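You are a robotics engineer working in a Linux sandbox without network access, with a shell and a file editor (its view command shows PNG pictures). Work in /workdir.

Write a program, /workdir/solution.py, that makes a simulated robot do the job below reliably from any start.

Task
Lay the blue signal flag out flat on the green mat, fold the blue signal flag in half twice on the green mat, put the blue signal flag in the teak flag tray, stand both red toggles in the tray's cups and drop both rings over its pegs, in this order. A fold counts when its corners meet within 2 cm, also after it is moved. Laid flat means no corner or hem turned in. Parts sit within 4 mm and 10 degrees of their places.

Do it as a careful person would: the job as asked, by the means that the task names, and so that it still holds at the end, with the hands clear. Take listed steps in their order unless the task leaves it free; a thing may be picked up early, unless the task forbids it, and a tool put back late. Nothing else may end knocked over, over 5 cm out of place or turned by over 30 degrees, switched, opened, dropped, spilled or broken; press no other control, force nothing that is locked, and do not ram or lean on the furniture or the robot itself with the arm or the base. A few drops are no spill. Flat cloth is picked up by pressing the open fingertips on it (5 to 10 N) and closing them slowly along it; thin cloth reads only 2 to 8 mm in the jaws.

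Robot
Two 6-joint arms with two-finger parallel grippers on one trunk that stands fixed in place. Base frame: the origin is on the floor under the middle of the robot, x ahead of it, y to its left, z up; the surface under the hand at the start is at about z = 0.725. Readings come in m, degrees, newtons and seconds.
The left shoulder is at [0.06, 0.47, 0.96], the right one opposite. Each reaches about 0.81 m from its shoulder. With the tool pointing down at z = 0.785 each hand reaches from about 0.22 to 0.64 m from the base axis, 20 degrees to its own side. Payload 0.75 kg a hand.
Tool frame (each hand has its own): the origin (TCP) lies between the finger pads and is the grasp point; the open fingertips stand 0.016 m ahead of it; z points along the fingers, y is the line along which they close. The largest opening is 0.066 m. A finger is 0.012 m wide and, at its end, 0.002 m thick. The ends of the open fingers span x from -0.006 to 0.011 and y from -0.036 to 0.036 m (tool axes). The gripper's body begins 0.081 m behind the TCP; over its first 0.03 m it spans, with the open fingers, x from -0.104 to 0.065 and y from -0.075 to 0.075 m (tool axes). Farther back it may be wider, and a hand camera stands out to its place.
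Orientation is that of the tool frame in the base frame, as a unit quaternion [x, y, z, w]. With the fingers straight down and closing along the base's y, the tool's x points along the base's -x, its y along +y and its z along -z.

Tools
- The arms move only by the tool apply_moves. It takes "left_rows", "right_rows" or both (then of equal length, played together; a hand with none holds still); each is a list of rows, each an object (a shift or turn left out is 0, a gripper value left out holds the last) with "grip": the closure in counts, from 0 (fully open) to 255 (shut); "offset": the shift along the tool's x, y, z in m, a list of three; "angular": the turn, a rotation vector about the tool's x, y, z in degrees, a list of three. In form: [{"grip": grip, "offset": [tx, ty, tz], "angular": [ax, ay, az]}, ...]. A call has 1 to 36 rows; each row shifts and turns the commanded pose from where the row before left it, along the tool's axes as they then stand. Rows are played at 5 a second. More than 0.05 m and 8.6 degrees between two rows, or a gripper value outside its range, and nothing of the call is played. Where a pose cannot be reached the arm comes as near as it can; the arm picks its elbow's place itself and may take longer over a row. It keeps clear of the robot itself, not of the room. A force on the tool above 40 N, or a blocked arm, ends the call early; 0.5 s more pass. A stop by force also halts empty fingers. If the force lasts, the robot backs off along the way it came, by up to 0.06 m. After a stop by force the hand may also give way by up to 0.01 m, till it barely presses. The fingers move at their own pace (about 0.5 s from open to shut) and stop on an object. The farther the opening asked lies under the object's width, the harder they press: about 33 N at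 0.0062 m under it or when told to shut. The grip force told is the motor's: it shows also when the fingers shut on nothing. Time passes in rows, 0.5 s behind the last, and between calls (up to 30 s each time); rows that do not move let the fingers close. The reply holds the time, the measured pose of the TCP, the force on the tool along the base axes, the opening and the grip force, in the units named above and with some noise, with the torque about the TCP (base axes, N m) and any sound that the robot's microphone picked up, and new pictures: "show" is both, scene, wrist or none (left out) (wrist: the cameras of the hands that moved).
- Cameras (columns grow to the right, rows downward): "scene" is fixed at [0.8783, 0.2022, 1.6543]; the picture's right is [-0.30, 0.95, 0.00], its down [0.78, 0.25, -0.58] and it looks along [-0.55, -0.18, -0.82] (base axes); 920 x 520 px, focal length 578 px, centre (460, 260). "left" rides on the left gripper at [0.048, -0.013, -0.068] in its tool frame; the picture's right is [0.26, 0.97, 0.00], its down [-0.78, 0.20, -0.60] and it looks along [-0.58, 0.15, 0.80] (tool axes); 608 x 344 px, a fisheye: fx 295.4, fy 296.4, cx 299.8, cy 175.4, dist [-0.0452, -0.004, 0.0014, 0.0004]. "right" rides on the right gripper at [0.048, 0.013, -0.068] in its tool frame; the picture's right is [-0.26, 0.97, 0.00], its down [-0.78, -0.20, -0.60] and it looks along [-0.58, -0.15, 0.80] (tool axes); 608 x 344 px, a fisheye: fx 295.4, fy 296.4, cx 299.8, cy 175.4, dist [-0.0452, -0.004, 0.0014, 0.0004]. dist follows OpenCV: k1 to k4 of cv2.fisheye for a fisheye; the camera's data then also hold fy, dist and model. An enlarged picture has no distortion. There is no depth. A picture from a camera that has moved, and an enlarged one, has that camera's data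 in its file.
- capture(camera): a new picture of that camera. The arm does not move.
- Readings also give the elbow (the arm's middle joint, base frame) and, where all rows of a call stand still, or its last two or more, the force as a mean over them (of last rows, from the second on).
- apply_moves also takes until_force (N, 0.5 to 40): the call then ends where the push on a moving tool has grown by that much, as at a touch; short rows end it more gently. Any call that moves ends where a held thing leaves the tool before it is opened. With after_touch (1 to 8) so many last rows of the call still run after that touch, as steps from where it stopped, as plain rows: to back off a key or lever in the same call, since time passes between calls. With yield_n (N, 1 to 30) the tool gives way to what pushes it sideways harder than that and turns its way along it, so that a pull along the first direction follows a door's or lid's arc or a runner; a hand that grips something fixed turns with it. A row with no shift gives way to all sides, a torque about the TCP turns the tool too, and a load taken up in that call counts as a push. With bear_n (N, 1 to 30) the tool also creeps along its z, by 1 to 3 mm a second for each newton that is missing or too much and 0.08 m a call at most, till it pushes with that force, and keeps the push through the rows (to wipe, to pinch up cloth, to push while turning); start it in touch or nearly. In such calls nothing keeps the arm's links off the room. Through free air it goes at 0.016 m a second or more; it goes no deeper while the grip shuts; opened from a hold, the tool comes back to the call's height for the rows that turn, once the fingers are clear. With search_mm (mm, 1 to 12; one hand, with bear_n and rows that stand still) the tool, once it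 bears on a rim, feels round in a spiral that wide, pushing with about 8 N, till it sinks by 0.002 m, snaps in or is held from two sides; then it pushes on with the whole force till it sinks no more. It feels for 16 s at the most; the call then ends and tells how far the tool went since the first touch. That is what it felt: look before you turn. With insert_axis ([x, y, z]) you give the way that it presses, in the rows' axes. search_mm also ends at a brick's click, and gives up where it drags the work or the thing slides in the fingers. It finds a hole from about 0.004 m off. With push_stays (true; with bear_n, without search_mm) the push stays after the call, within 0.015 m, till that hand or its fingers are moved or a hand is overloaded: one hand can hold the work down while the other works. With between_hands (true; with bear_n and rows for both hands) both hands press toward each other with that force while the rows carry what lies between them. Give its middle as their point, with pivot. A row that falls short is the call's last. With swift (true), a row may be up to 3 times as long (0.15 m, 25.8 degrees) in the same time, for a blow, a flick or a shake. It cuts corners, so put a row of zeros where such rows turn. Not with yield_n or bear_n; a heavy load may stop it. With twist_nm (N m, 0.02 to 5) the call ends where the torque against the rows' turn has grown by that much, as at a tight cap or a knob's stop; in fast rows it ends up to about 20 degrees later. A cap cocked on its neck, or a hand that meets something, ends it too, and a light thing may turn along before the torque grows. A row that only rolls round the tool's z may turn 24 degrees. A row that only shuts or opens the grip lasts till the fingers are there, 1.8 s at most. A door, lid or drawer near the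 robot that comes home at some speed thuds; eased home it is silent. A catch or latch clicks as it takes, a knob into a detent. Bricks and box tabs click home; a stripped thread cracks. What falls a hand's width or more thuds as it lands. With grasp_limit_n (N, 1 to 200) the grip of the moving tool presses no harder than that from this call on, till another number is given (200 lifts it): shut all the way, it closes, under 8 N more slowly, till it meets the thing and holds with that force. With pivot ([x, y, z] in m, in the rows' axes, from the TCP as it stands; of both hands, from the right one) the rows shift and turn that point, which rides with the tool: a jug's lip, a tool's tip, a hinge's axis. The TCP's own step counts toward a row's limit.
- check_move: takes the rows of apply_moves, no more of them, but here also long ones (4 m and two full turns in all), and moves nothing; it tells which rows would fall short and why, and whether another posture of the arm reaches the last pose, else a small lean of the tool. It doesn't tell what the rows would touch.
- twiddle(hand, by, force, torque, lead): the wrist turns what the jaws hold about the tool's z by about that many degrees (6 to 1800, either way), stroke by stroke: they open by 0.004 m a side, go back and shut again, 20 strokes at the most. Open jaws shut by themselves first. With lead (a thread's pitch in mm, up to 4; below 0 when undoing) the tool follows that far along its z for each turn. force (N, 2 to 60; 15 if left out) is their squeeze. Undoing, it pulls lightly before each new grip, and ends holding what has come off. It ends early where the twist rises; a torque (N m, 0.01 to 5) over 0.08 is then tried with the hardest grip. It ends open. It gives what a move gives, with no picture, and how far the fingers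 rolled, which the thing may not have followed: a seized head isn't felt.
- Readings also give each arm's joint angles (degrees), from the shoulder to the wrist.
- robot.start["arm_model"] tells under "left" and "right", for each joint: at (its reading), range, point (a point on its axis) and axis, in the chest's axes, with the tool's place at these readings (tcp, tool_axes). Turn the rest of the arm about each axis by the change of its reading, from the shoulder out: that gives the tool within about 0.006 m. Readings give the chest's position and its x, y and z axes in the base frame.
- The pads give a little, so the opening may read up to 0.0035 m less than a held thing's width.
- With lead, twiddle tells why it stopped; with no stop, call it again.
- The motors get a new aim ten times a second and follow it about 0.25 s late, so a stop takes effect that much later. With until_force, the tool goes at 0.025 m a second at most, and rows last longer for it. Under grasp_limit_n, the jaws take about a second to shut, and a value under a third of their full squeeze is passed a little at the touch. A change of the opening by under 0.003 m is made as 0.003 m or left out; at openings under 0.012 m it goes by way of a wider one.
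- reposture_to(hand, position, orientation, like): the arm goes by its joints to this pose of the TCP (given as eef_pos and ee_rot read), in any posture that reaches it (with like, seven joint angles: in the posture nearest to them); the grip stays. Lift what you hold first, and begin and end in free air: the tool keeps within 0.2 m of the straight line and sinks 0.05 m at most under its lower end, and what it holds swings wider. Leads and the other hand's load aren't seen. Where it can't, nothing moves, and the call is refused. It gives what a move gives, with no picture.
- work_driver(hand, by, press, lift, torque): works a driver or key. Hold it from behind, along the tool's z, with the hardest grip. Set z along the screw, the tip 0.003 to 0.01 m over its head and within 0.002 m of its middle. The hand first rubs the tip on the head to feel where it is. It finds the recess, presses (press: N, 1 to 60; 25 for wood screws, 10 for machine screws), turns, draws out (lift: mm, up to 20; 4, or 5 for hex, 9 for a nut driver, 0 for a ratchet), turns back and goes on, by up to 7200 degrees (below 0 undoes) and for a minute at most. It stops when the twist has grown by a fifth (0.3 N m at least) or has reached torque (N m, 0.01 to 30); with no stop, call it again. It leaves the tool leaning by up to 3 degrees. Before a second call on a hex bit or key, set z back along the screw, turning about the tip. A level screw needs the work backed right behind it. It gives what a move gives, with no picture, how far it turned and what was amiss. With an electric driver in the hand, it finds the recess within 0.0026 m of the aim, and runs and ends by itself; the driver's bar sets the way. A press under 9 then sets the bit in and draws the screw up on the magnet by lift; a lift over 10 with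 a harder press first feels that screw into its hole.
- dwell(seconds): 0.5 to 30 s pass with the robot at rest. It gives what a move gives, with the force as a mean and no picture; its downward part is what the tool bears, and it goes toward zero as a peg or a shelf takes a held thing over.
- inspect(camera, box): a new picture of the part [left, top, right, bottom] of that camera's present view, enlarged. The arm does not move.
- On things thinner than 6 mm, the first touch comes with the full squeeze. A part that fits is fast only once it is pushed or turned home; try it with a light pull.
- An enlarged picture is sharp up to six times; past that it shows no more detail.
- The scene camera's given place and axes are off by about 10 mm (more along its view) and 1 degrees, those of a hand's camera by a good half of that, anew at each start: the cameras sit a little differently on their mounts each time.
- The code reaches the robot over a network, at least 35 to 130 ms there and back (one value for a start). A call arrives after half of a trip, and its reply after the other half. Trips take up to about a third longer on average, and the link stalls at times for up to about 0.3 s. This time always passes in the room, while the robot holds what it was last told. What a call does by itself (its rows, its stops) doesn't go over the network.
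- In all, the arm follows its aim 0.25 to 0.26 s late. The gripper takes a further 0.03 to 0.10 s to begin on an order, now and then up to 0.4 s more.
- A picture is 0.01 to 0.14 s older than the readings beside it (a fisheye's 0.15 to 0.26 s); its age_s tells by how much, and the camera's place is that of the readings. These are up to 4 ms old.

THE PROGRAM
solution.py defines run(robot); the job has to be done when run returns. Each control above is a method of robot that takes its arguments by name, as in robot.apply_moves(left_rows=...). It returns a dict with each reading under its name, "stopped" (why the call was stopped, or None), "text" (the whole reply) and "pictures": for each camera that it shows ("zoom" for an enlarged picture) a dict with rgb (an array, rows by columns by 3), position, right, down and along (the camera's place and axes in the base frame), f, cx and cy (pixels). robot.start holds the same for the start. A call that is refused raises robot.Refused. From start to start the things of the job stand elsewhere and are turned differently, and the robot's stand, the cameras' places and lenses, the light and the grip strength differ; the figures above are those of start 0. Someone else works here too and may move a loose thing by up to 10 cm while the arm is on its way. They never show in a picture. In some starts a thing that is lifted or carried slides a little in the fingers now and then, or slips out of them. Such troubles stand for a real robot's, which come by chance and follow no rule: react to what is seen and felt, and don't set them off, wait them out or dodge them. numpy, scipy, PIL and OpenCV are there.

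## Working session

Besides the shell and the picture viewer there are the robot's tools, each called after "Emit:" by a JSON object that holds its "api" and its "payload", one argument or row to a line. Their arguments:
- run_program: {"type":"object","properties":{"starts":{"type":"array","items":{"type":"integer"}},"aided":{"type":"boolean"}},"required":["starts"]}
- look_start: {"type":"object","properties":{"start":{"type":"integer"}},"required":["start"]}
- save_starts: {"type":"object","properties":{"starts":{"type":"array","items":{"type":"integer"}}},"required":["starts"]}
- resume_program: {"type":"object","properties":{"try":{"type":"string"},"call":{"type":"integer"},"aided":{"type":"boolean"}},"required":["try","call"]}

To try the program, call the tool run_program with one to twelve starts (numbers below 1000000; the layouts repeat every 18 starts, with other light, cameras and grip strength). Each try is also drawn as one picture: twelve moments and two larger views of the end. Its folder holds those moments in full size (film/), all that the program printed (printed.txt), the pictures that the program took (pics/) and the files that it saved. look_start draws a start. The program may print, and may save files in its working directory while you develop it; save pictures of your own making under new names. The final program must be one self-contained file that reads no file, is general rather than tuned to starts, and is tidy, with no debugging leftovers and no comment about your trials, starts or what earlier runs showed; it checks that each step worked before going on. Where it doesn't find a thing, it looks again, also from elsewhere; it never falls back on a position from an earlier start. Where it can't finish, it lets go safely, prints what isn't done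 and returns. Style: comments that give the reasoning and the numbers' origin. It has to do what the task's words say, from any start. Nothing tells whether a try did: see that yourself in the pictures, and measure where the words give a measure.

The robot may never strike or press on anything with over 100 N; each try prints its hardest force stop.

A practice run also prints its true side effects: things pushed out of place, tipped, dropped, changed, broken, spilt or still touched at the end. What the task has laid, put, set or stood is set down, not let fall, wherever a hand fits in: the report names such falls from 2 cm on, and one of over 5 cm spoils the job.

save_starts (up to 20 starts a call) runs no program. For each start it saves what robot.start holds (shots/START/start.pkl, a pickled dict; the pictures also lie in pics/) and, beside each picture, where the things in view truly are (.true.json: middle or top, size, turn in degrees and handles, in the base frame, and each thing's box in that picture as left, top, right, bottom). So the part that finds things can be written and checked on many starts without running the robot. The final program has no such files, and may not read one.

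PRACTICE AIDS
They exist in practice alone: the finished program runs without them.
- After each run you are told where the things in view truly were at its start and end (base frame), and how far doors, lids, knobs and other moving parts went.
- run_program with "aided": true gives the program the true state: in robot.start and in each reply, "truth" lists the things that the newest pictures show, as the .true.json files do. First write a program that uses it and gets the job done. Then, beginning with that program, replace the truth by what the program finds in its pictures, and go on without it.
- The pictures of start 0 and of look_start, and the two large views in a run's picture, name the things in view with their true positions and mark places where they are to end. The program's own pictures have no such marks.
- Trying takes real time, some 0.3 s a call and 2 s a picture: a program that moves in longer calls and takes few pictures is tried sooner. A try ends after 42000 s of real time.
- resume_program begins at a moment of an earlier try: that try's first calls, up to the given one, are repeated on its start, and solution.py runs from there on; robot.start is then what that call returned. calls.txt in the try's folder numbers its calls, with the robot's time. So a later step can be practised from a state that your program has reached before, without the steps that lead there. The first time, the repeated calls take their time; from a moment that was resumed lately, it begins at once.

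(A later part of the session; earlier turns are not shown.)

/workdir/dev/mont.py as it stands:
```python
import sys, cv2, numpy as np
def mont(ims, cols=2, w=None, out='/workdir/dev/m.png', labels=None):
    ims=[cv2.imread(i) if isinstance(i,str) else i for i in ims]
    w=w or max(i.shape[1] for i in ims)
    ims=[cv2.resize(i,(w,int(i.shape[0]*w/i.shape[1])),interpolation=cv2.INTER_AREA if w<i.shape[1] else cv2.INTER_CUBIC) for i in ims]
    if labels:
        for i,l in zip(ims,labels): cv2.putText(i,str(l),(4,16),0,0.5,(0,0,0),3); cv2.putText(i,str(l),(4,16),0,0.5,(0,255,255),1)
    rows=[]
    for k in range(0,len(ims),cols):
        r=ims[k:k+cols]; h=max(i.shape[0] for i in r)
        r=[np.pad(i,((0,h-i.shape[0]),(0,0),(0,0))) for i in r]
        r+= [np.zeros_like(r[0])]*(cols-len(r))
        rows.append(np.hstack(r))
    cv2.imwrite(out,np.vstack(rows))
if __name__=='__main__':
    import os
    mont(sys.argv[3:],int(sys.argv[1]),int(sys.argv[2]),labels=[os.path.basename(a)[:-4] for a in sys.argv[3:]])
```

```bash
cd /workdir; for d in runs/047_start*; do echo == $d; awk '/^P FOLD1/{f=1} f&&/^Q FOLD2/{print; exit} f' $d/log.txt | cut -c1-170; done
```

```text
== runs/047_start235
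P FOLD1   t75 L short/in/z [-7, 5] [3, 11] R [-5, 0] [0, 0] at [441, 172] [444, -206] 0.44 0.745
   aim2 r [-0.2 -0.7  0. ] 0.0 vs truth y 1 yaw 0.5
     stroke r -0.01 z0.0 F15 w63.3 | 
     stroke r -0.12 z-0.1 F18 w57.0 | 
     stroke r -0.01 z-0.1 F17 w50.5 | 
     stroke r -0.01 z-0.1 F18 w29.0 | 
     stroke r -0.01 z0.3 F15 w2.2 | 
Q pinched t90 MAX 283 H 283 at [467,-15] [[-12,142,3],[7,-140,0],[11,-138,0],[-7,136,12]] top 0.762 w65.8 w2.2 
   grip r w2.0 18.7
Q FOLD2   t98 MAX 25 H 24 at [500,-30] [[1,1,6],[-11,9,7],[6,-8,1],[2,-2,12]] top 0.771 w65.8 w14.7 
== runs/047_start236
P FOLD1   t114 L short/in/z [4, 3] [3, 12] R [0, 1] [0, 1] at [450, 213] [445, -165] 0.49 0.74
   aim2 l [-0.1  0.2  1.4] -0.3 vs truth y 5 yaw 0.6
     stroke l -0.24 z1.4 F19 w62.8 | 
     stroke l 0.10 z1.4 F18 w59.2 | 
     stroke l -0.01 z1.4 F22 w52.1 | 
     stroke l -0.34 z1.5 F20 w29.2 | 
     stroke l -0.01 z1.4 F20 w1.9 | 
Q pinched t130 MAX 296 H 296 at [455,20] [[2,149,3],[-1,-148,0],[3,-145,0],[-4,144,11]] top 0.759 w1.9 w65.9 
   grip l w2.1 20.1
Q FOLD2   t137 MAX 27 H 26 at [440,97] [[2,-4,5],[-9,14,8],[11,-2,1],[-5,-7,12]] top 0.751 w14.7 w65.9 
== runs/047_start237
P FOLD1   t81 L short/in/z [0, 4] [3, 11] R [-1, 3] [0, 0] at [448, 170] [447, -209] 0.47 0.744
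   aim2 r [0.3 1.4 1.3] 0.6 vs truth y 2 yaw 1.4
     stroke r -0.01 z0.9 F16 w63.3 | 
     stroke r -0.01 z0.8 F15 w57.7 | 
     stroke r 0.11 z0.8 F17 w50.1 | 
     stroke r -0.12 z1.1 F17 w30.0 | 
     stroke r -0.35 z1.2 F16 w2.2 | 
Q pinched t96 MAX 306 H 306 at [456,-11] [[-8,149,2],[1,-157,0],[19,-137,0],[-10,144,13]] top 0.762 w66.1 w2.2 
   grip r w2.5 17.9
Q FOLD2   t104 MAX 81 H 80 at [436,-19] [[-13,20,6],[-12,17,3],[33,-46,1],[-10,10,14]] top 0.758 w66.1 w14.6 
== runs/047_start239
P FOLD1   t83 L short/in/z [2, 8] [3, 18] R [3, 1] [0, 1] at [447, 168] [445, -210] 0.47 0.745
   aim2 r [-0.   2.1 -0.2] -0.4 vs truth y 3 yaw -0.1
   aim2 r [ 0.2 -1.1 -0.2] -0.4 vs truth y 2 yaw -0.2
     stroke r -0.24 z-0.1 F16 w63.7 | 
     stroke r 0.10 z-0.3 F16 w58.9 | 
     stroke r -0.13 z-0.2 F17 w51.8 | 
     stroke r -0.12 z0.0 F18 w28.5 | 
     stroke r -0.11 z0.0 F18 w2.2 | 
Q pinched t106 MAX 309 H 309 at [446,-20] [[3,156,3],[0,-153,0],[-2,-152,1],[0,148,19]] top 0.762 w65.9 w2.2 
   grip r w2.6 18.5
Q FOLD2   t115 MAX 20 H 16 at [437,-3] [[-3,3,7],[0,3,6],[9,-6,1],[-6,-1,14]] top 0.756 w65.9 w15.4 
== runs/047_start241
P FOLD1   t87 L short/in/z [9, 4] [2, 15] R [-1, 3] [0, 1] at [462, 208] [450, -170] 0.47 0.742
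   aim2 l [-2.   0.7  0.1] -0.2 vs truth y 4 yaw -1.0
     stroke l 0.16 z0.1 F19 w62.8 | 
     stroke l 0.04 z0.1 F18 w59.0 | 
     stroke l 0.15 z0.1 F20 w50.8 | 
     stroke l 0.15 z0.1 F20 w28.2 | 
     stroke l 0.03 z-0.0 F22 w1.8 | 
Q pinched t103 MAX 299 H 299 at [459,15] [[7,150,3],[-3,-149,0],[0,-145,0],[-3,143,17]] top 0.758 w1.8 w65.6 
   grip l w2.0 19.6
Q FOLD2   t111 MAX 33 H 33 at [442,93] [[6,0,4],[-10,13,7],[11,-12,0],[-6,0,15]] top 0.756 w14.4 w65.6 
== runs/047_start243
P FOLD1   t83 L short/in/z [-2, 8] [2, 12] R [-4, 2] [0, 0] at [450, 215] [445, -164] 0.47 0.743
   aim2 l [0.5 0.6 1.2] -0.5 vs truth y 1 yaw -0.2
     stroke l 0.00 z1.2 F14 w64.0 | 
     stroke l 0.24 z1.1 F16 w59.2 | 
     stroke l 0.01 z1.0 F16 w52.2 | 
     stroke l 0.01 z1.3 F18 w29.4 | 
     stroke l 0.35 z1.1 F17 w2.2 | 
Q pinched t100 MAX 305 H 305 at [455,21] [[11,154,3],[-13,-150,0],[-8,-149,0],[10,144,15]] top 0.759 w2.2 w65.9 
   grip l w1.9 20.3
Q FOLD2   t108 MAX 27 H 27 at [450,84] [[9,2,4],[-16,10,4],[3,-9,0],[4,-2,11]] top 0.761 w14.4 w65.9 
== runs/047_start244
P FOLD1   t81 L short/in/z [0, 1] [2, 12] R [-14, 7] [0, 0] at [441, 153] [431, -226] 0.42 0.739
   aim2 r [ 4.  -1.4  0.5] 0.8 vs truth y -3 yaw 1.4
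     stroke r 0.03 z0.5 F14 w62.8 | 
     stroke r -0.06 z0.2 F18 w59.0 | 
     stroke r -0.05 z0.3 F15 w52.0 | 
     stroke r -0.04 z0.2 F18 w29.5 | 
     stroke r -0.03 z0.1 F18 w2.5 | 
Q pinched t98 MAX 296 H 296 at [450,-30] [[-10,146,2],[2,-150,0],[20,-140,0],[-12,145,12]] top 0.758 w66.0 w2.5 
   grip r w2.0 20.2
Q FOLD2   t107 MAX 152 H 152 at [421,-8] [[-44,34,16],[-44,34,16],[73,-63,11],[15,-6,13]] top 0.76 w66.0 w14.5 
== runs/047_start245
P FOLD1   t78 L short/in/z [2, 5] [3, 16] R [-7, 4] [0, 0] at [449, 207] [441, -173] 0.45 0.746
   aim2 l [-0.3  1.5 -0.5] 0.4 vs truth y 3 yaw 0.7
     stroke l 0.30 z-0.6 F18 w62.9 | 
     stroke l 0.31 z-0.6 F15 w59.2 | 
     stroke l 0.19 z-0.7 F16 w52.5 | 
     stroke l 0.08 z-0.9 F19 w29.2 | 
     stroke l 0.31 z-0.8 F17 w2.2 | 
Q pinched t95 MAX 311 H 311 at [449,17] [[2,156,4],[-3,-156,0],[5,-152,0],[-3,152,16]] top 0.762 w2.2 w65.9 
   grip l w1.9 19.6
Q FOLD2   t103 MAX 132 H 132 at [404,110] [[-42,43,8],[-56,8,0],[63,-37,1],[34,-12,13]] top 0.766 w14.4 w65.9 
== runs/047_start246
P FOLD1   t94 L short/in/z [4, 6] [3, 17] R [-1, 3] [0, 1] at [450, 267] [445, -111] 0.47 0.744
   aim2 l [-0.1  0.6 -0.2] 0.3 vs truth y 3 yaw 0.5
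     stroke l 0.07 z-0.2 F18 w64.0 | 
     stroke l 0.06 z-0.2 F18 w59.0 | 
     stroke l 0.18 z-0.2 F15 w52.0 | 
     stroke l 0.07 z-0.3 F17 w29.9 | 
     stroke l 0.07 z-0.3 F20 w1.8 | 
Q pinched t110 MAX 297 H 297 at [455,71] [[4,149,3],[-2,-148,0],[0,-145,0],[-2,143,16]] top 0.753 w1.8 w66.0 
   grip l w2.1 20.2
Q FOLD2   t117 MAX 44 H 43 at [436,83] [[13,-8,3],[-20,20,8],[3,-4,1],[3,-8,14]] top 0.758 w14.8 w66.0 
== runs/047_start248
P FOLD1   t85 L short/in/z [-2, 2] [2, 12] R [-3, 2] [0, 0] at [442, 121] [437, -256] 0.44 0.742
   aim2 r [1.9 1.8 1.4] -0.2 vs truth y 2 yaw 0.9
     stroke r 0.06 z1.4 F16 w62.9 | 
     stroke r -0.05 z1.6 F15 w58.4 | 
     stroke r 0.06 z1.4 F18 w51.6 | 
     stroke r 0.06 z1.4 F16 w28.9 | 
     stroke r -0.30 z1.2 F15 w1.9 | 
Q pinched t101 MAX 299 H 299 at [452,-66] [[1,150,3],[-3,-150,0],[2,-146,0],[1,146,11]] top 0.768 w65.8 w1.9 
   grip r w1.8 19.5
Q FOLD2   t110 MAX 27 H 24 at [478,0] [[-4,2,6],[-4,6,6],[14,-10,1],[-7,0,14]] top 0.77 w65.8 w14.5 
== runs/047_start249
P FOLD1   t84 L short/in/z [5, 4] [3, 15] R [-4, 4] [0, 0] at [452, 164] [446, -214] 0.45 0.744
   aim2 r [ 3.8 -0.9  0.6] -0.1 vs truth y 1 yaw -0.1
     stroke r 0.01 z0.6 F17 w62.9 | 
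     stroke r -0.11 z0.6 F16 w57.5 | 
     stroke r -0.11 z0.6 F18 w51.5 | 
     stroke r -0.11 z0.6 F18 w28.9 | 
     stroke r 0.00 z0.7 F16 w2.6 | 
Q pinched t104 MAX 310 H 310 at [455,-25] [[3,155,3],[-3,-155,0],[1,-151,0],[-2,150,16]] top 0.756 w65.8 w2.6 
   grip r w2.1 26.2
Q FOLD2   t117 MAX 27 H 26 at [440,-8] [[0,5,6],[-9,7,6],[11,-10,1],[-2,-2,12]] top 0.759 w65.8 w15.1 
== runs/047_start251
P FOLD1   t83 L short/in/z [3, 4] [3, 12] R [-1, 4] [0, 1] at [452, 163] [450, -215] 0.47 0.74
   aim2 r [-0.3  1.5  1. ] 0.4 vs truth y -1 yaw 0.1
     stroke r -0.28 z1.0 F15 w65.5 | 
     stroke r 0.08 z1.0 F18 w58.9 | 
     stroke r -0.13 z1.1 F16 w52.2 | 
     stroke r -0.13 z1.0 F18 w28.1 | 
     stroke r -0.01 z1.2 F20 w2.3 | 
Q pinched t100 MAX 281 H 281 at [467,-25] [[4,140,2],[-1,-141,0],[-1,-137,1],[-3,139,14]] top 0.761 w66.1 w2.3 
   grip r w2.0 17.3
Q FOLD2   t107 MAX 22 H 21 at [453,-24] [[9,0,5],[-10,9,5],[1,-9,0],[2,1,13]] top 0.763 w66.1 w15.4 
```

```bash
cd /workdir; python3 dev/mont.py 4 460 $(for d in runs/047_start*; do ls $d/*bundler.jpg | head -1; done)
```

```text
(no output)
```

View /workdir/dev/m.png

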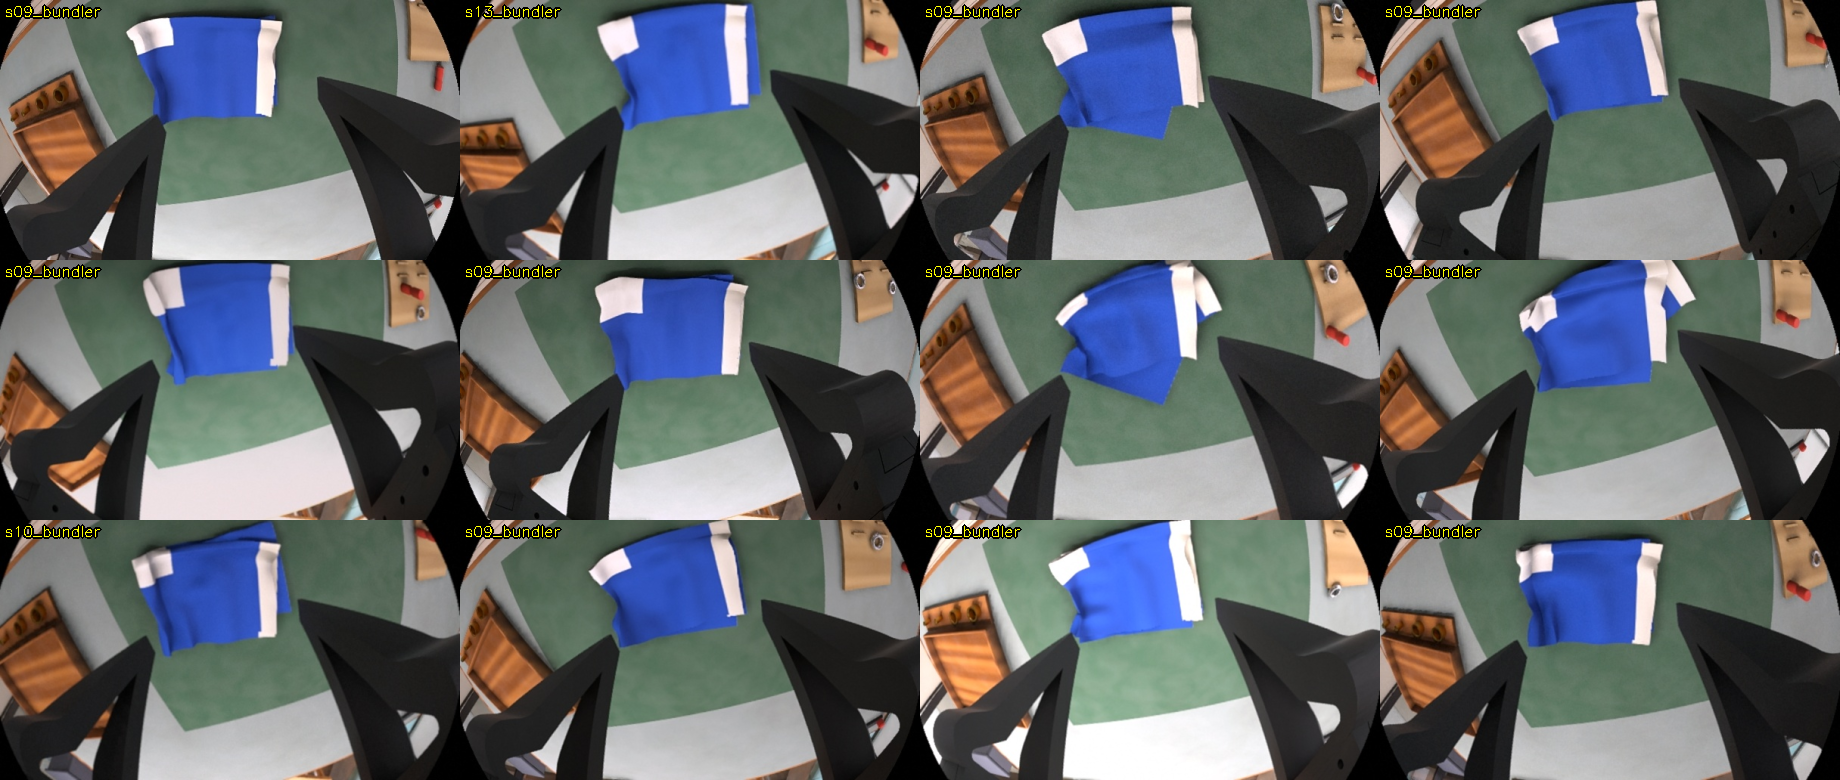

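```bash
cd /workdir; ls dev/*.py | tr '\n' ' '; echo; for r in 036 037 038 039 040 041 042 044 045; do echo "#### $r"; for d in runs/${r}_start*; do [ -f $d/log.txt ] || continue; echo "${d##*start} $(grep -h '^mode' $d/log.txt | cut -c1-60) | $(grep -hE '^Q hang' $d/log.txt | head -1 | cut -d' ' -f7- | cut -c1-100) | $(grep -hE '^Q FOLD2' $d/log.txt | head -1 | awk '{print $4,$5,$7,$10}')"; done; done
```

```text
dev/an12.py dev/beam.py dev/build.py dev/cal1.py dev/cal2.py dev/cal3.py dev/cal4.py dev/cal5.py dev/carve.py dev/chain.py dev/col.py dev/devtools.py dev/dry6.py dev/dry7.py dev/dry8.py dev/dry9.py dev/f1.py dev/fake.py dev/full.py dev/g1.py dev/g2.py dev/layouts.py dev/lint.py dev/meas.py dev/mont.py dev/p1.py dev/p2.py dev/p3.py dev/plan2.py dev/replay.py dev/sheet.py dev/sol.py dev/stiff.py dev/stiff2.py dev/t_cal.py dev/t_corner.py dev/t_hair.py dev/t_side.py dev/t_tray.py dev/tp.py dev/vis.py dev/x1.py dev/x10.py dev/x11.py dev/x12.py dev/x13.py dev/x14.py dev/x15.py dev/x16.py dev/x17.py dev/x18.py dev/x2.py dev/x3.py dev/x4.py dev/x5.py dev/x6.py dev/x7.py dev/x8.py dev/x9.py dev/xc2.py dev/xc3.py dev/xcommon.py dev/xlib.py dev/y1.py dev/y10.py dev/y2.py dev/y3.py dev/y4.py dev/y4_old.py dev/y5.py dev/y6.py dev/y7.py dev/y8.py dev/y9.py dev/ycommon.py dev/z1.py dev/z2.py dev/zcommon.py 
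#### 036
216 mode o2=0.044 back=0.085 f2=9.0 run2=0.08 turn=180 ybias=0 c | MAX 132 at [382,12] [[-54,17,0],[-47,-15,5],[54,-41,50],[48,40,58]] open 0.12 top 0.952 w65.5 w1.8  | MAX 159 [366,39] 0.27
217 mode o2=0.058 back=0.07 f2=9.0 run2=0.08 turn=180 ybias=0 ca | MAX 107 at [402,-3] [[-41,-6,1],[-35,-6,5],[47,-37,52],[28,48,63]] open 0.1 top 0.951 w66.1 w1.7  | MAX 134 [403,-8] 0.25
218 mode o2=0.044 back=0.055 f2=9.0 run2=0.08 turn=180 ybias=0 c | MAX 132 at [431,32] [[-24,71,0],[-21,-61,0],[31,-28,56],[13,19,57]] open 0.13 top 0.955 w2.0 w65.8  | MAX 125 [350,151] 0.23
219 mode o2=0.058 back=0.085 f2=9.0 run2=0.08 turn=180 ybias=0 c | MAX 68 at [403,-10] [[3,-5,22],[-26,-6,14],[14,-28,35],[9,38,44]] open 0.09 top 0.947 w65.7 w1.9  | MAX 127 [340,-11] 0.26
220 mode o2=0.044 back=0.07 f2=9.0 run2=0.08 turn=180 ybias=0 ca | MAX 65 at [433,-17] [[-14,-4,41],[-8,-5,45],[16,-27,56],[7,37,64]] open 0.1 top 0.959 w65.5 w2.0  | MAX 28 [324,-14] 0.24
221 mode o2=0.058 back=0.055 f2=9.0 run2=0.08 turn=180 ybias=0 c | MAX 54 at [450,-15] [[-3,6,44],[-17,0,58],[15,-29,70],[5,22,57]] open 0.09 top 0.951 w65.9 w2.1  | MAX 38 [325,-33] 0.22
222 mode o2=0.044 back=0.085 f2=12.0 run2=0.08 turn=180 ybias=0  | MAX 105 at [402,-2] [[-37,-5,4],[-44,-11,13],[40,-12,50],[40,28,63]] open 0.1 top 0.953 w66.1 w1.9  | MAX 135 [338,-7] 0.27
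223 mode o2=0.058 back=0.07 f2=12.0 run2=0.08 turn=180 ybias=0 c | MAX 75 at [447,24] [[-2,5,47],[-10,0,49],[20,-36,72],[-8,32,60]] open 0.09 top 0.953 w2.0 w66.0  | MAX 30 [309,132] 0.23
224 mode o2=0.044 back=0.055 f2=12.0 run2=0.08 turn=0 ybias=0 ca | MAX 145 at [415,-3] [[-54,48,0],[-9,-44,0],[42,-44,59],[22,40,60]] open 0.12 top 0.955 w66.0 w2.0  | MAX 152 [397,-5] 0.25
228 mode o2=0.058 back=0.085 f2=12.0 run2=0.08 turn=0 ybias=0 ca | MAX 56 at [403,75] [[2,-1,31],[-27,3,19],[8,-26,33],[17,25,45]] open 0.07 top 0.947 w1.8 w66.0  | MAX 45 [427,196] 0.21
230 mode o2=0.044 back=0.07 f2=12.0 run2=0.08 turn=0 ybias=0 car | MAX 124 at [394,-59] [[-48,17,0],[-48,-18,9],[56,-22,54],[38,23,55]] open 0.1 top 0.96 w65.5 w1.9  | MAX 147 [450,-56] 0.25
232 mode o2=0.058 back=0.055 f2=12.0 run2=0.08 turn=0 ybias=0 ca | MAX 68 at [452,77] [[6,11,55],[-7,4,45],[5,-41,60],[-4,27,61]] open 0.08 top 0.951 w2.3 w66.0  | MAX 35 [467,153] 0.23
#### 037
216 mode o2=0.065 back=0.075 pre=None f2=10.0 run2=0.08 turn=180 | MAX 77 at [454,4] [[-5,7,44],[-7,-6,51],[23,-32,80],[-10,32,54]] open 0.09 top 0.947 w66.1 w3.2  | MAX 53 [313,17] 0.24
217 mode o2=0.065 back=0.075 pre=0 f2=10.0 run2=0.08 turn=180 yb | MAX 50 at [391,-14] [[2,5,33],[-5,-8,42],[0,-24,49],[4,26,45]] open 0.08 top 0.946 w66.1 w2.2  | MAX 30 [361,29] 0.21
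218 mode o2=0.065 back=0.075 pre=0.05 f2=10.0 run2=0.08 turn=180 | MAX 85 at [382,36] [[-19,11,40],[14,-9,53],[24,-38,53],[-20,35,56]] open 0.1 top 0.957 w2.5 w66.0  | MAX 31 [358,136] 0.22
219 mode o2=0.065 back=0.058 pre=None f2=10.0 run2=0.08 turn=180 | MAX 84 at [450,2] [[-8,13,43],[2,-1,59],[13,-47,65],[-7,34,61]] open 0.1 top 0.949 w65.7 w2.5  | MAX 55 [312,2] 0.23
220 mode o2=0.065 back=0.058 pre=0 f2=10.0 run2=0.08 turn=180 yb | MAX 54 at [412,-17] [[-2,6,55],[-4,4,47],[18,-27,60],[-12,18,62]] open 0.07 top 0.948 w66.0 w2.7  | MAX 23 [334,18] 0.22
221 mode o2=0.065 back=0.058 pre=0.05 f2=10.0 run2=0.08 turn=180 |  | 
222 mode o2=0.065 back=0.075 pre=None f2=10.0 run2=0.08 turn=180 | MAX 55 at [425,-10] [[6,13,43],[-3,-6,35],[10,-25,37],[-11,17,66]] open 0.11 top 0.956 w65.7 w2.3  | MAX 30 [334,29] 0.22
223 mode o2=0.065 back=0.075 pre=0 f2=10.0 run2=0.08 turn=180 yb | MAX 112 at [402,28] [[-16,22,45],[19,-8,66],[21,-57,78],[-25,42,55]] open 0.1 top 0.956 w2.8 w66.0  | MAX 31 [304,106] 0.19
224 mode o2=0.065 back=0.075 pre=0.05 f2=10.0 run2=0.08 turn=180 | MAX 59 at [406,-20] [[-10,7,51],[10,0,59],[16,-28,64],[-17,21,60]] open 0.08 top 0.953 w66.0 w2.2  | MAX 48 [309,0] 0.2
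228 mode o2=0.065 back=0.058 pre=None f2=10.0 run2=0.08 turn=180 | MAX 58 at [453,77] [[-6,0,44],[4,-1,43],[11,-27,54],[-9,27,55]] open 0.08 top 0.947 w2.4 w66.0  | MAX 17 [332,176] 0.21
230 mode o2=0.065 back=0.058 pre=0 f2=10.0 run2=0.08 turn=180 yb | MAX 42 at [404,-40] [[-7,1,59],[-7,-4,77],[15,-18,60],[-3,19,70]] open 0.07 top 0.958 w66.0 w2.0  | MAX 28 [345,12] 0.22
232 mode o2=0.065 back=0.058 pre=0.05 f2=10.0 run2=0.08 turn=180 | MAX 65 at [416,90] [[-2,1,61],[-5,-3,64],[11,-31,65],[-5,32,72]] open 0.09 top 0.971 w2.2 w65.9  | MAX 18 [311,149] 0.21
#### 038
216 mode o2=0.065 back=0.058 f2=10.0 ybias=0 delta=-5 | MAX 65 at [446,18] [[4,7,45],[-8,5,38],[5,-37,45],[0,26,60]] open 0.08 top 0.946 w14.3 w2.1  | MAX 43 [334,-24] 0.21
217 mode o2=0.065 back=0.058 f2=10.0 ybias=0 delta=0 | MAX 65 at [438,-3] [[1,3,43],[-15,7,32],[7,-36,43],[7,26,64]] open 0.08 top 0.949 w14.3 w2.2  | MAX 49 [355,-3] 0.2
218 mode o2=0.065 back=0.058 f2=10.0 ybias=0 delta=5 | MAX 71 at [442,36] [[14,-1,38],[-26,-5,33],[-5,-27,39],[17,33,71]] open 0.1 top 0.947 w2.0 w14.3  | MAX 161 [380,95] 0.19
219 mode o2=0.065 back=0.058 f2=10.0 ybias=0 delta=-5 | MAX 80 at [451,-17] [[-2,8,42],[2,1,44],[5,-44,53],[-4,35,64]] open 0.08 top 0.954 w14.6 w2.5  | MAX 58 [334,-7] 0.22
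220 mode o2=0.065 back=0.058 f2=10.0 ybias=0 delta=0 | MAX 80 at [461,-28] [[11,13,50],[0,4,46],[-8,-49,64],[-4,31,58]] open 0.09 top 0.946 w13.5 w2.5  | MAX 120 [392,6] 0.21
221 mode o2=0.065 back=0.058 f2=10.0 ybias=0 delta=5 | MAX 61 at [449,-7] [[10,3,35],[-4,-1,49],[-10,-30,48],[4,29,54]] open 0.08 top 0.943 w14.3 w2.3  | MAX 44 [326,-5] 0.22
222 mode o2=0.065 back=0.058 f2=10.0 ybias=0 delta=-5 | MAX 62 at [454,-8] [[4,11,60],[-2,-1,41],[2,-32,44],[-5,22,73]] open 0.07 top 0.944 w14.4 w2.3  | MAX 111 [337,-9] 0.22
223 mode o2=0.065 back=0.058 f2=10.0 ybias=0 delta=0 | MAX 82 at [443,33] [[3,16,41],[5,-20,48],[0,-38,50],[-9,43,56]] open 0.09 top 0.943 w2.8 w14.4  | MAX 45 [342,77] 0.21
224 mode o2=0.065 back=0.058 f2=10.0 ybias=0 delta=5 | MAX 86 at [446,2] [[11,8,41],[-12,-1,53],[-4,-43,26],[5,35,61]] open 0.08 top 0.942 w13.8 w2.2  | MAX 46 [334,-3] 0.23
228 mode o2=0.065 back=0.058 f2=10.0 ybias=0 delta=-5 | MAX 71 at [448,75] [[-3,4,42],[6,-14,60],[7,-29,65],[-10,40,61]] open 0.09 top 0.949 w2.2 w13.6  | MAX 75 [345,135] 0.2
230 mode o2=0.065 back=0.058 f2=10.0 ybias=0 delta=0 | MAX 56 at [425,-40] [[-5,-1,51],[-7,-4,59],[18,-20,40],[-5,25,65]] open 0.07 top 0.955 w14.2 w2.0  | MAX 99 [368,-11] 0.21
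232 mode o2=0.065 back=0.058 f2=10.0 ybias=0 delta=5 | MAX 78 at [454,89] [[-16,0,31],[20,-6,76],[19,-28,81],[-21,34,56]] open 0.08 top 0.95 w1.9 w13.8  | MAX 197 [383,135] 0.21
#### 039
216 mode back=0.045 swing=now kink=0 | MAX 81 at [454,-20] [[-8,15,51],[-4,-5,46],[19,-44,65],[-8,33,70]] open 0.09 top 0.949 w13.6 w2.1  | MAX 46 [450,-4] 0.22
217 mode back=0.06 swing=now kink=0 | MAX 73 at [436,-20] [[5,14,50],[-3,-9,37],[-3,-35,35],[1,30,68]] open 0.08 top 0.942 w14.3 w2.0  | MAX 63 [467,-14] 0.21
218 mode back=0.08 swing=now kink=0 | MAX 53 at [434,-2] [[-5,-4,37],[-6,1,27],[13,-24,42],[-1,28,49]] open 0.07 top 0.936 w2.0 w13.8  | MAX 28 [496,69] 0.21
219 mode back=0.045 swing=fast kink=0 | MAX 66 at [468,-37] [[-8,2,55],[-1,1,48],[13,-32,51],[-5,28,73]] open 0.09 top 0.952 w13.9 w1.9  | MAX 20 [452,0] 0.22
220 mode back=0.06 swing=fast kink=0 | MAX 50 at [451,-45] [[1,6,52],[-4,5,35],[10,-28,43],[-5,17,59]] open 0.09 top 0.94 w14.3 w2.2  | MAX 21 [474,-4] 0.23
221 mode back=0.08 swing=fast kink=0 | MAX 59 at [427,-33] [[-9,6,35],[-13,1,49],[22,-31,37],[-1,23,45]] open 0.08 top 0.948 w14.5 w2.3  | MAX 38 [457,8] 0.21
222 mode back=0.045 swing=now kink=1 | MAX 60 at [448,-39] [[-2,5,63],[-7,11,44],[12,-35,56],[-5,19,76]] open 0.07 top 0.944 w14.1 w2.3  | MAX 27 [463,-6] 0.21
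223 mode back=0.06 swing=now kink=1 |  | 
224 mode back=0.08 swing=now kink=1 | MAX 55 at [436,-26] [[1,11,45],[-11,2,28],[10,-32,32],[-2,18,51]] open 0.09 top 0.944 w13.5 w2.0  | MAX 23 [460,14] 0.23
228 mode back=0.045 swing=fast kink=1 |  | 
230 mode back=0.06 swing=fast kink=1 |  | 
232 mode back=0.08 swing=fast kink=1 | MAX 84 at [431,45] [[-8,12,35],[-3,8,47],[7,-52,72],[3,30,55]] open 0.08 top 0.941 w2.0 w13.8  | MAX 62 [484,141] 0.23
#### 040
216  |  | 
217  |  | 
218  |  | 
219  |  | 
220  |  | 
221  |  | 
222  |  | 
223  |  | 
224  |  | 
228  |  | 
230  |  | 
232  |  | 
#### 041
216  |  | 
218  |  | 
221  |  | 
223  |  | 
#### 042
216  |  | 
218  |  | 
221  |  | 
#### 044
216 mode old faster | MAX 75 H 71 at [445,-36] [[0,5,30],[-28,3,29],[22,-39,66],[5,30,48]] top 0.942 w65.8 w1.8  | MAX 83 83 [[-6,16,6],[-34,8,0],[40,-30,2],[0,5,12]]
217 mode fast faster | MAX 66 H 65 at [425,-32] [[-4,8,26],[-8,4,34],[17,-37,52],[-4,25,48]] top 0.947 w66.1 w1.7  | MAX 43 43 [[-7,15,7],[-9,8,3],[21,-17,1],[-5,-5,13]]
218 mode old fast | MAX 57 H 56 at [427,-10] [[4,12,21],[-17,-2,24],[8,-34,44],[6,22,36]] top 0.937 w1.8 w66.0  | MAX 52 52 [[6,11,4],[-24,8,1],[18,-23,1],[1,3,12]]
219 mode fast faster | MAX 76 H 75 at [456,-55] [[-6,7,38],[8,-11,51],[3,-36,49],[-5,39,58]] top 0.938 w66.0 w1.9  | MAX 24 19 [[-5,8,9],[8,-6,0],[6,-2,0],[-10,1,15]]
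220 mode old faster | MAX 61 H 61 at [448,-49] [[-6,5,36],[5,3,41],[14,-31,48],[-12,24,45]] top 0.939 w66.0 w2.2  | MAX 30 25 [[-3,4,7],[4,-1,4],[10,-7,0],[-13,3,16]]
221 mode fast fast | MAX 94 H 92 at [440,-50] [[5,4,41],[-25,9,32],[17,-52,66],[2,39,50]] top 0.94 w65.9 w1.9  | MAX 86 86 [[-8,14,4],[-36,13,1],[40,-28,3],[3,2,11]]
222 mode old faster | MAX 84 H 82 at [448,-51] [[-10,7,36],[4,7,60],[10,-47,73],[-4,34,55]] top 0.945 w65.7 w1.9  | MAX 39 39 [[-4,18,2],[-2,-4,0],[11,-18,0],[-4,3,18]]
223 mode fast faster | MAX 80 H 78 at [436,0] [[-24,2,25],[15,4,59],[28,-35,67],[-18,28,48]] top 0.948 w1.8 w66.0  | MAX 64 64 [[-20,21,2],[14,-7,5],[28,-22,1],[-20,8,15]]
224 mode old fast | MAX 54 H 54 at [446,-32] [[4,8,36],[0,1,41],[5,-31,50],[-8,21,45]] top 0.943 w65.5 w2.5  | MAX 33 30 [[4,8,4],[3,0,1],[8,-15,0],[-14,6,15]]
228 mode fast faster | MAX 55 H 52 at [447,54] [[-6,2,33],[4,-1,45],[15,-22,60],[-13,22,43]] top 0.938 w2.2 w65.6  | MAX 50 50 [[-5,16,4],[-1,2,0],[19,-28,1],[-12,9,13]]
230 mode old faster | MAX 129 H 101 at [422,-90] [[-28,20,0],[-34,-41,0],[62,-14,80],[1,36,45]] top 0.946 w65.6 w1.8  | MAX 130 130 [[-44,25,2],[-26,-20,0],[73,-32,4],[-3,27,9]]
232 mode fast fast | MAX 100 H 97 at [444,38] [[-11,12,31],[2,9,45],[15,-58,73],[-6,37,51]] top 0.95 w1.8 w66.0  | MAX 84 83 [[-19,22,4],[-19,11,0],[40,-36,17],[-1,2,10]]
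#### 045
216 mode fast 0.045 | MAX 38 H 38 at [458,1] [[7,1,36],[-19,0,41],[7,-20,54],[4,18,54]] top 0.944 w65.5 w3.2  | MAX 39 39 [[-4,14,0],[9,9,2],[-14,-1,0],[8,-23,0]]
217 mode comb 0.045 | MAX 64 H 64 at [453,-10] [[1,11,36],[-8,5,53],[-1,-40,61],[9,23,63]] top 0.938 w66.1 w2.0  | MAX 151 151 [[35,25,0],[72,13,0],[-73,-31,0],[-33,-6,0]]
218 mode both 0.045 | MAX 63 H 63 at [476,26] [[-1,15,54],[-6,-7,52],[13,-34,71],[-5,26,62]] top 0.942 w2.7 w66.0  | MAX 21 21 [[1,2,0],[8,8,0],[-9,-6,0],[1,-3,0]]
219 mode fast 0.058 | MAX 63 H 63 at [431,-11] [[2,-4,28],[-15,-3,35],[7,-28,45],[7,35,52]] top 0.946 w66.0 w1.9  | MAX 127 127 [[46,47,0],[50,9,56],[-54,-11,1],[-42,-45,0]]
220 mode comb 0.058 | MAX 46 H 44 at [449,-16] [[1,6,33],[5,1,46],[12,-20,54],[-17,14,39]] top 0.946 w66.0 w2.0  | MAX 43 43 [[-3,14,0],[-8,8,1],[-16,-6,1],[26,-16,0]]
221 mode both 0.058 | MAX 129 H 112 at [415,-7] [[-15,38,1],[-51,-1,0],[52,-46,63],[16,10,35]] top 0.931 w65.9 w2.1  | MAX 229 229 [[-11,-2,0],[103,70,0],[-92,-50,0],[1,-19,2]]
222 mode fast 0.045 | MAX 55 H 53 at [460,-34] [[1,7,37],[-10,3,49],[8,-31,63],[1,22,52]] top 0.941 w66.1 w1.9  | MAX 17 16 [[1,7,0],[3,0,2],[-9,-6,2],[6,0,0]]
223 mode comb 0.045 | MAX 81 H 80 at [453,22] [[-2,16,38],[6,11,58],[6,-53,66],[-9,26,55]] top 0.946 w2.0 w65.6  | MAX 60 59 [[13,-23,0],[33,9,0],[-26,7,10],[-21,8,0]]
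224 mode both 0.045 | MAX 60 H 53 at [461,-6] [[-5,6,56],[-11,-3,30],[11,-28,42],[6,25,69]] top 0.935 w66.0 w3.0  | MAX 123 123 [[-5,8,0],[-13,32,0],[-31,26,0],[49,-67,1]]
228 mode fast 0.058 | MAX 54 H 53 at [444,76] [[1,7,32],[-2,0,49],[3,-30,55],[-2,23,47]] top 0.947 w2.0 w65.8  | MAX 26 26 [[9,12,0],[-7,-7,0],[-4,-7,1],[2,3,0]]
230 mode comb 0.058 | MAX 84 H 84 at [435,-64] [[-5,8,27],[-12,4,53],[15,-48,57],[3,35,47]] top 0.942 w65.8 w1.8  | MAX 182 181 [[7,-16,2],[88,24,16],[-89,-16,0],[-6,8,0]]
232 mode both 0.058 | MAX 45 H 45 at [442,96] [[-6,1,32],[1,-2,52],[10,-21,57],[-6,21,55]] top 0.947 w1.8 w66.0  | MAX 117 117 [[51,35,0],[34,21,0],[-38,-26,9],[-46,-29,0]]
```

```bash
cd /workdir; ls; wc -l src/*.py; ls runs | tail -20
```

```text
dev
pics
runs
shots
solution.py
src
src_old
src_old2
src_old3
src_old4
start0
    18 src/00_head.py
   225 src/10_geom.py
   279 src/20_arm.py
    28 src/25_clear.py
   198 src/30_calib.py
   114 src/40_touch.py
   131 src/45_flag_sight.py
    98 src/46_tray_sight.py
   169 src/47_part_sight.py
    93 src/50_tray.py
   140 src/60_flag.py
   302 src/65_fold.py
   251 src/70_parts.py
    47 src/90_run.py
  2093 total
046_start220
046_start221
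046_start222
046_start223
046_start224
046_start228
046_start230
046_start232
047_start235
047_start236
047_start237
047_start239
047_start241
047_start243
047_start244
047_start245
047_start246
047_start248
047_start249
047_start251
```

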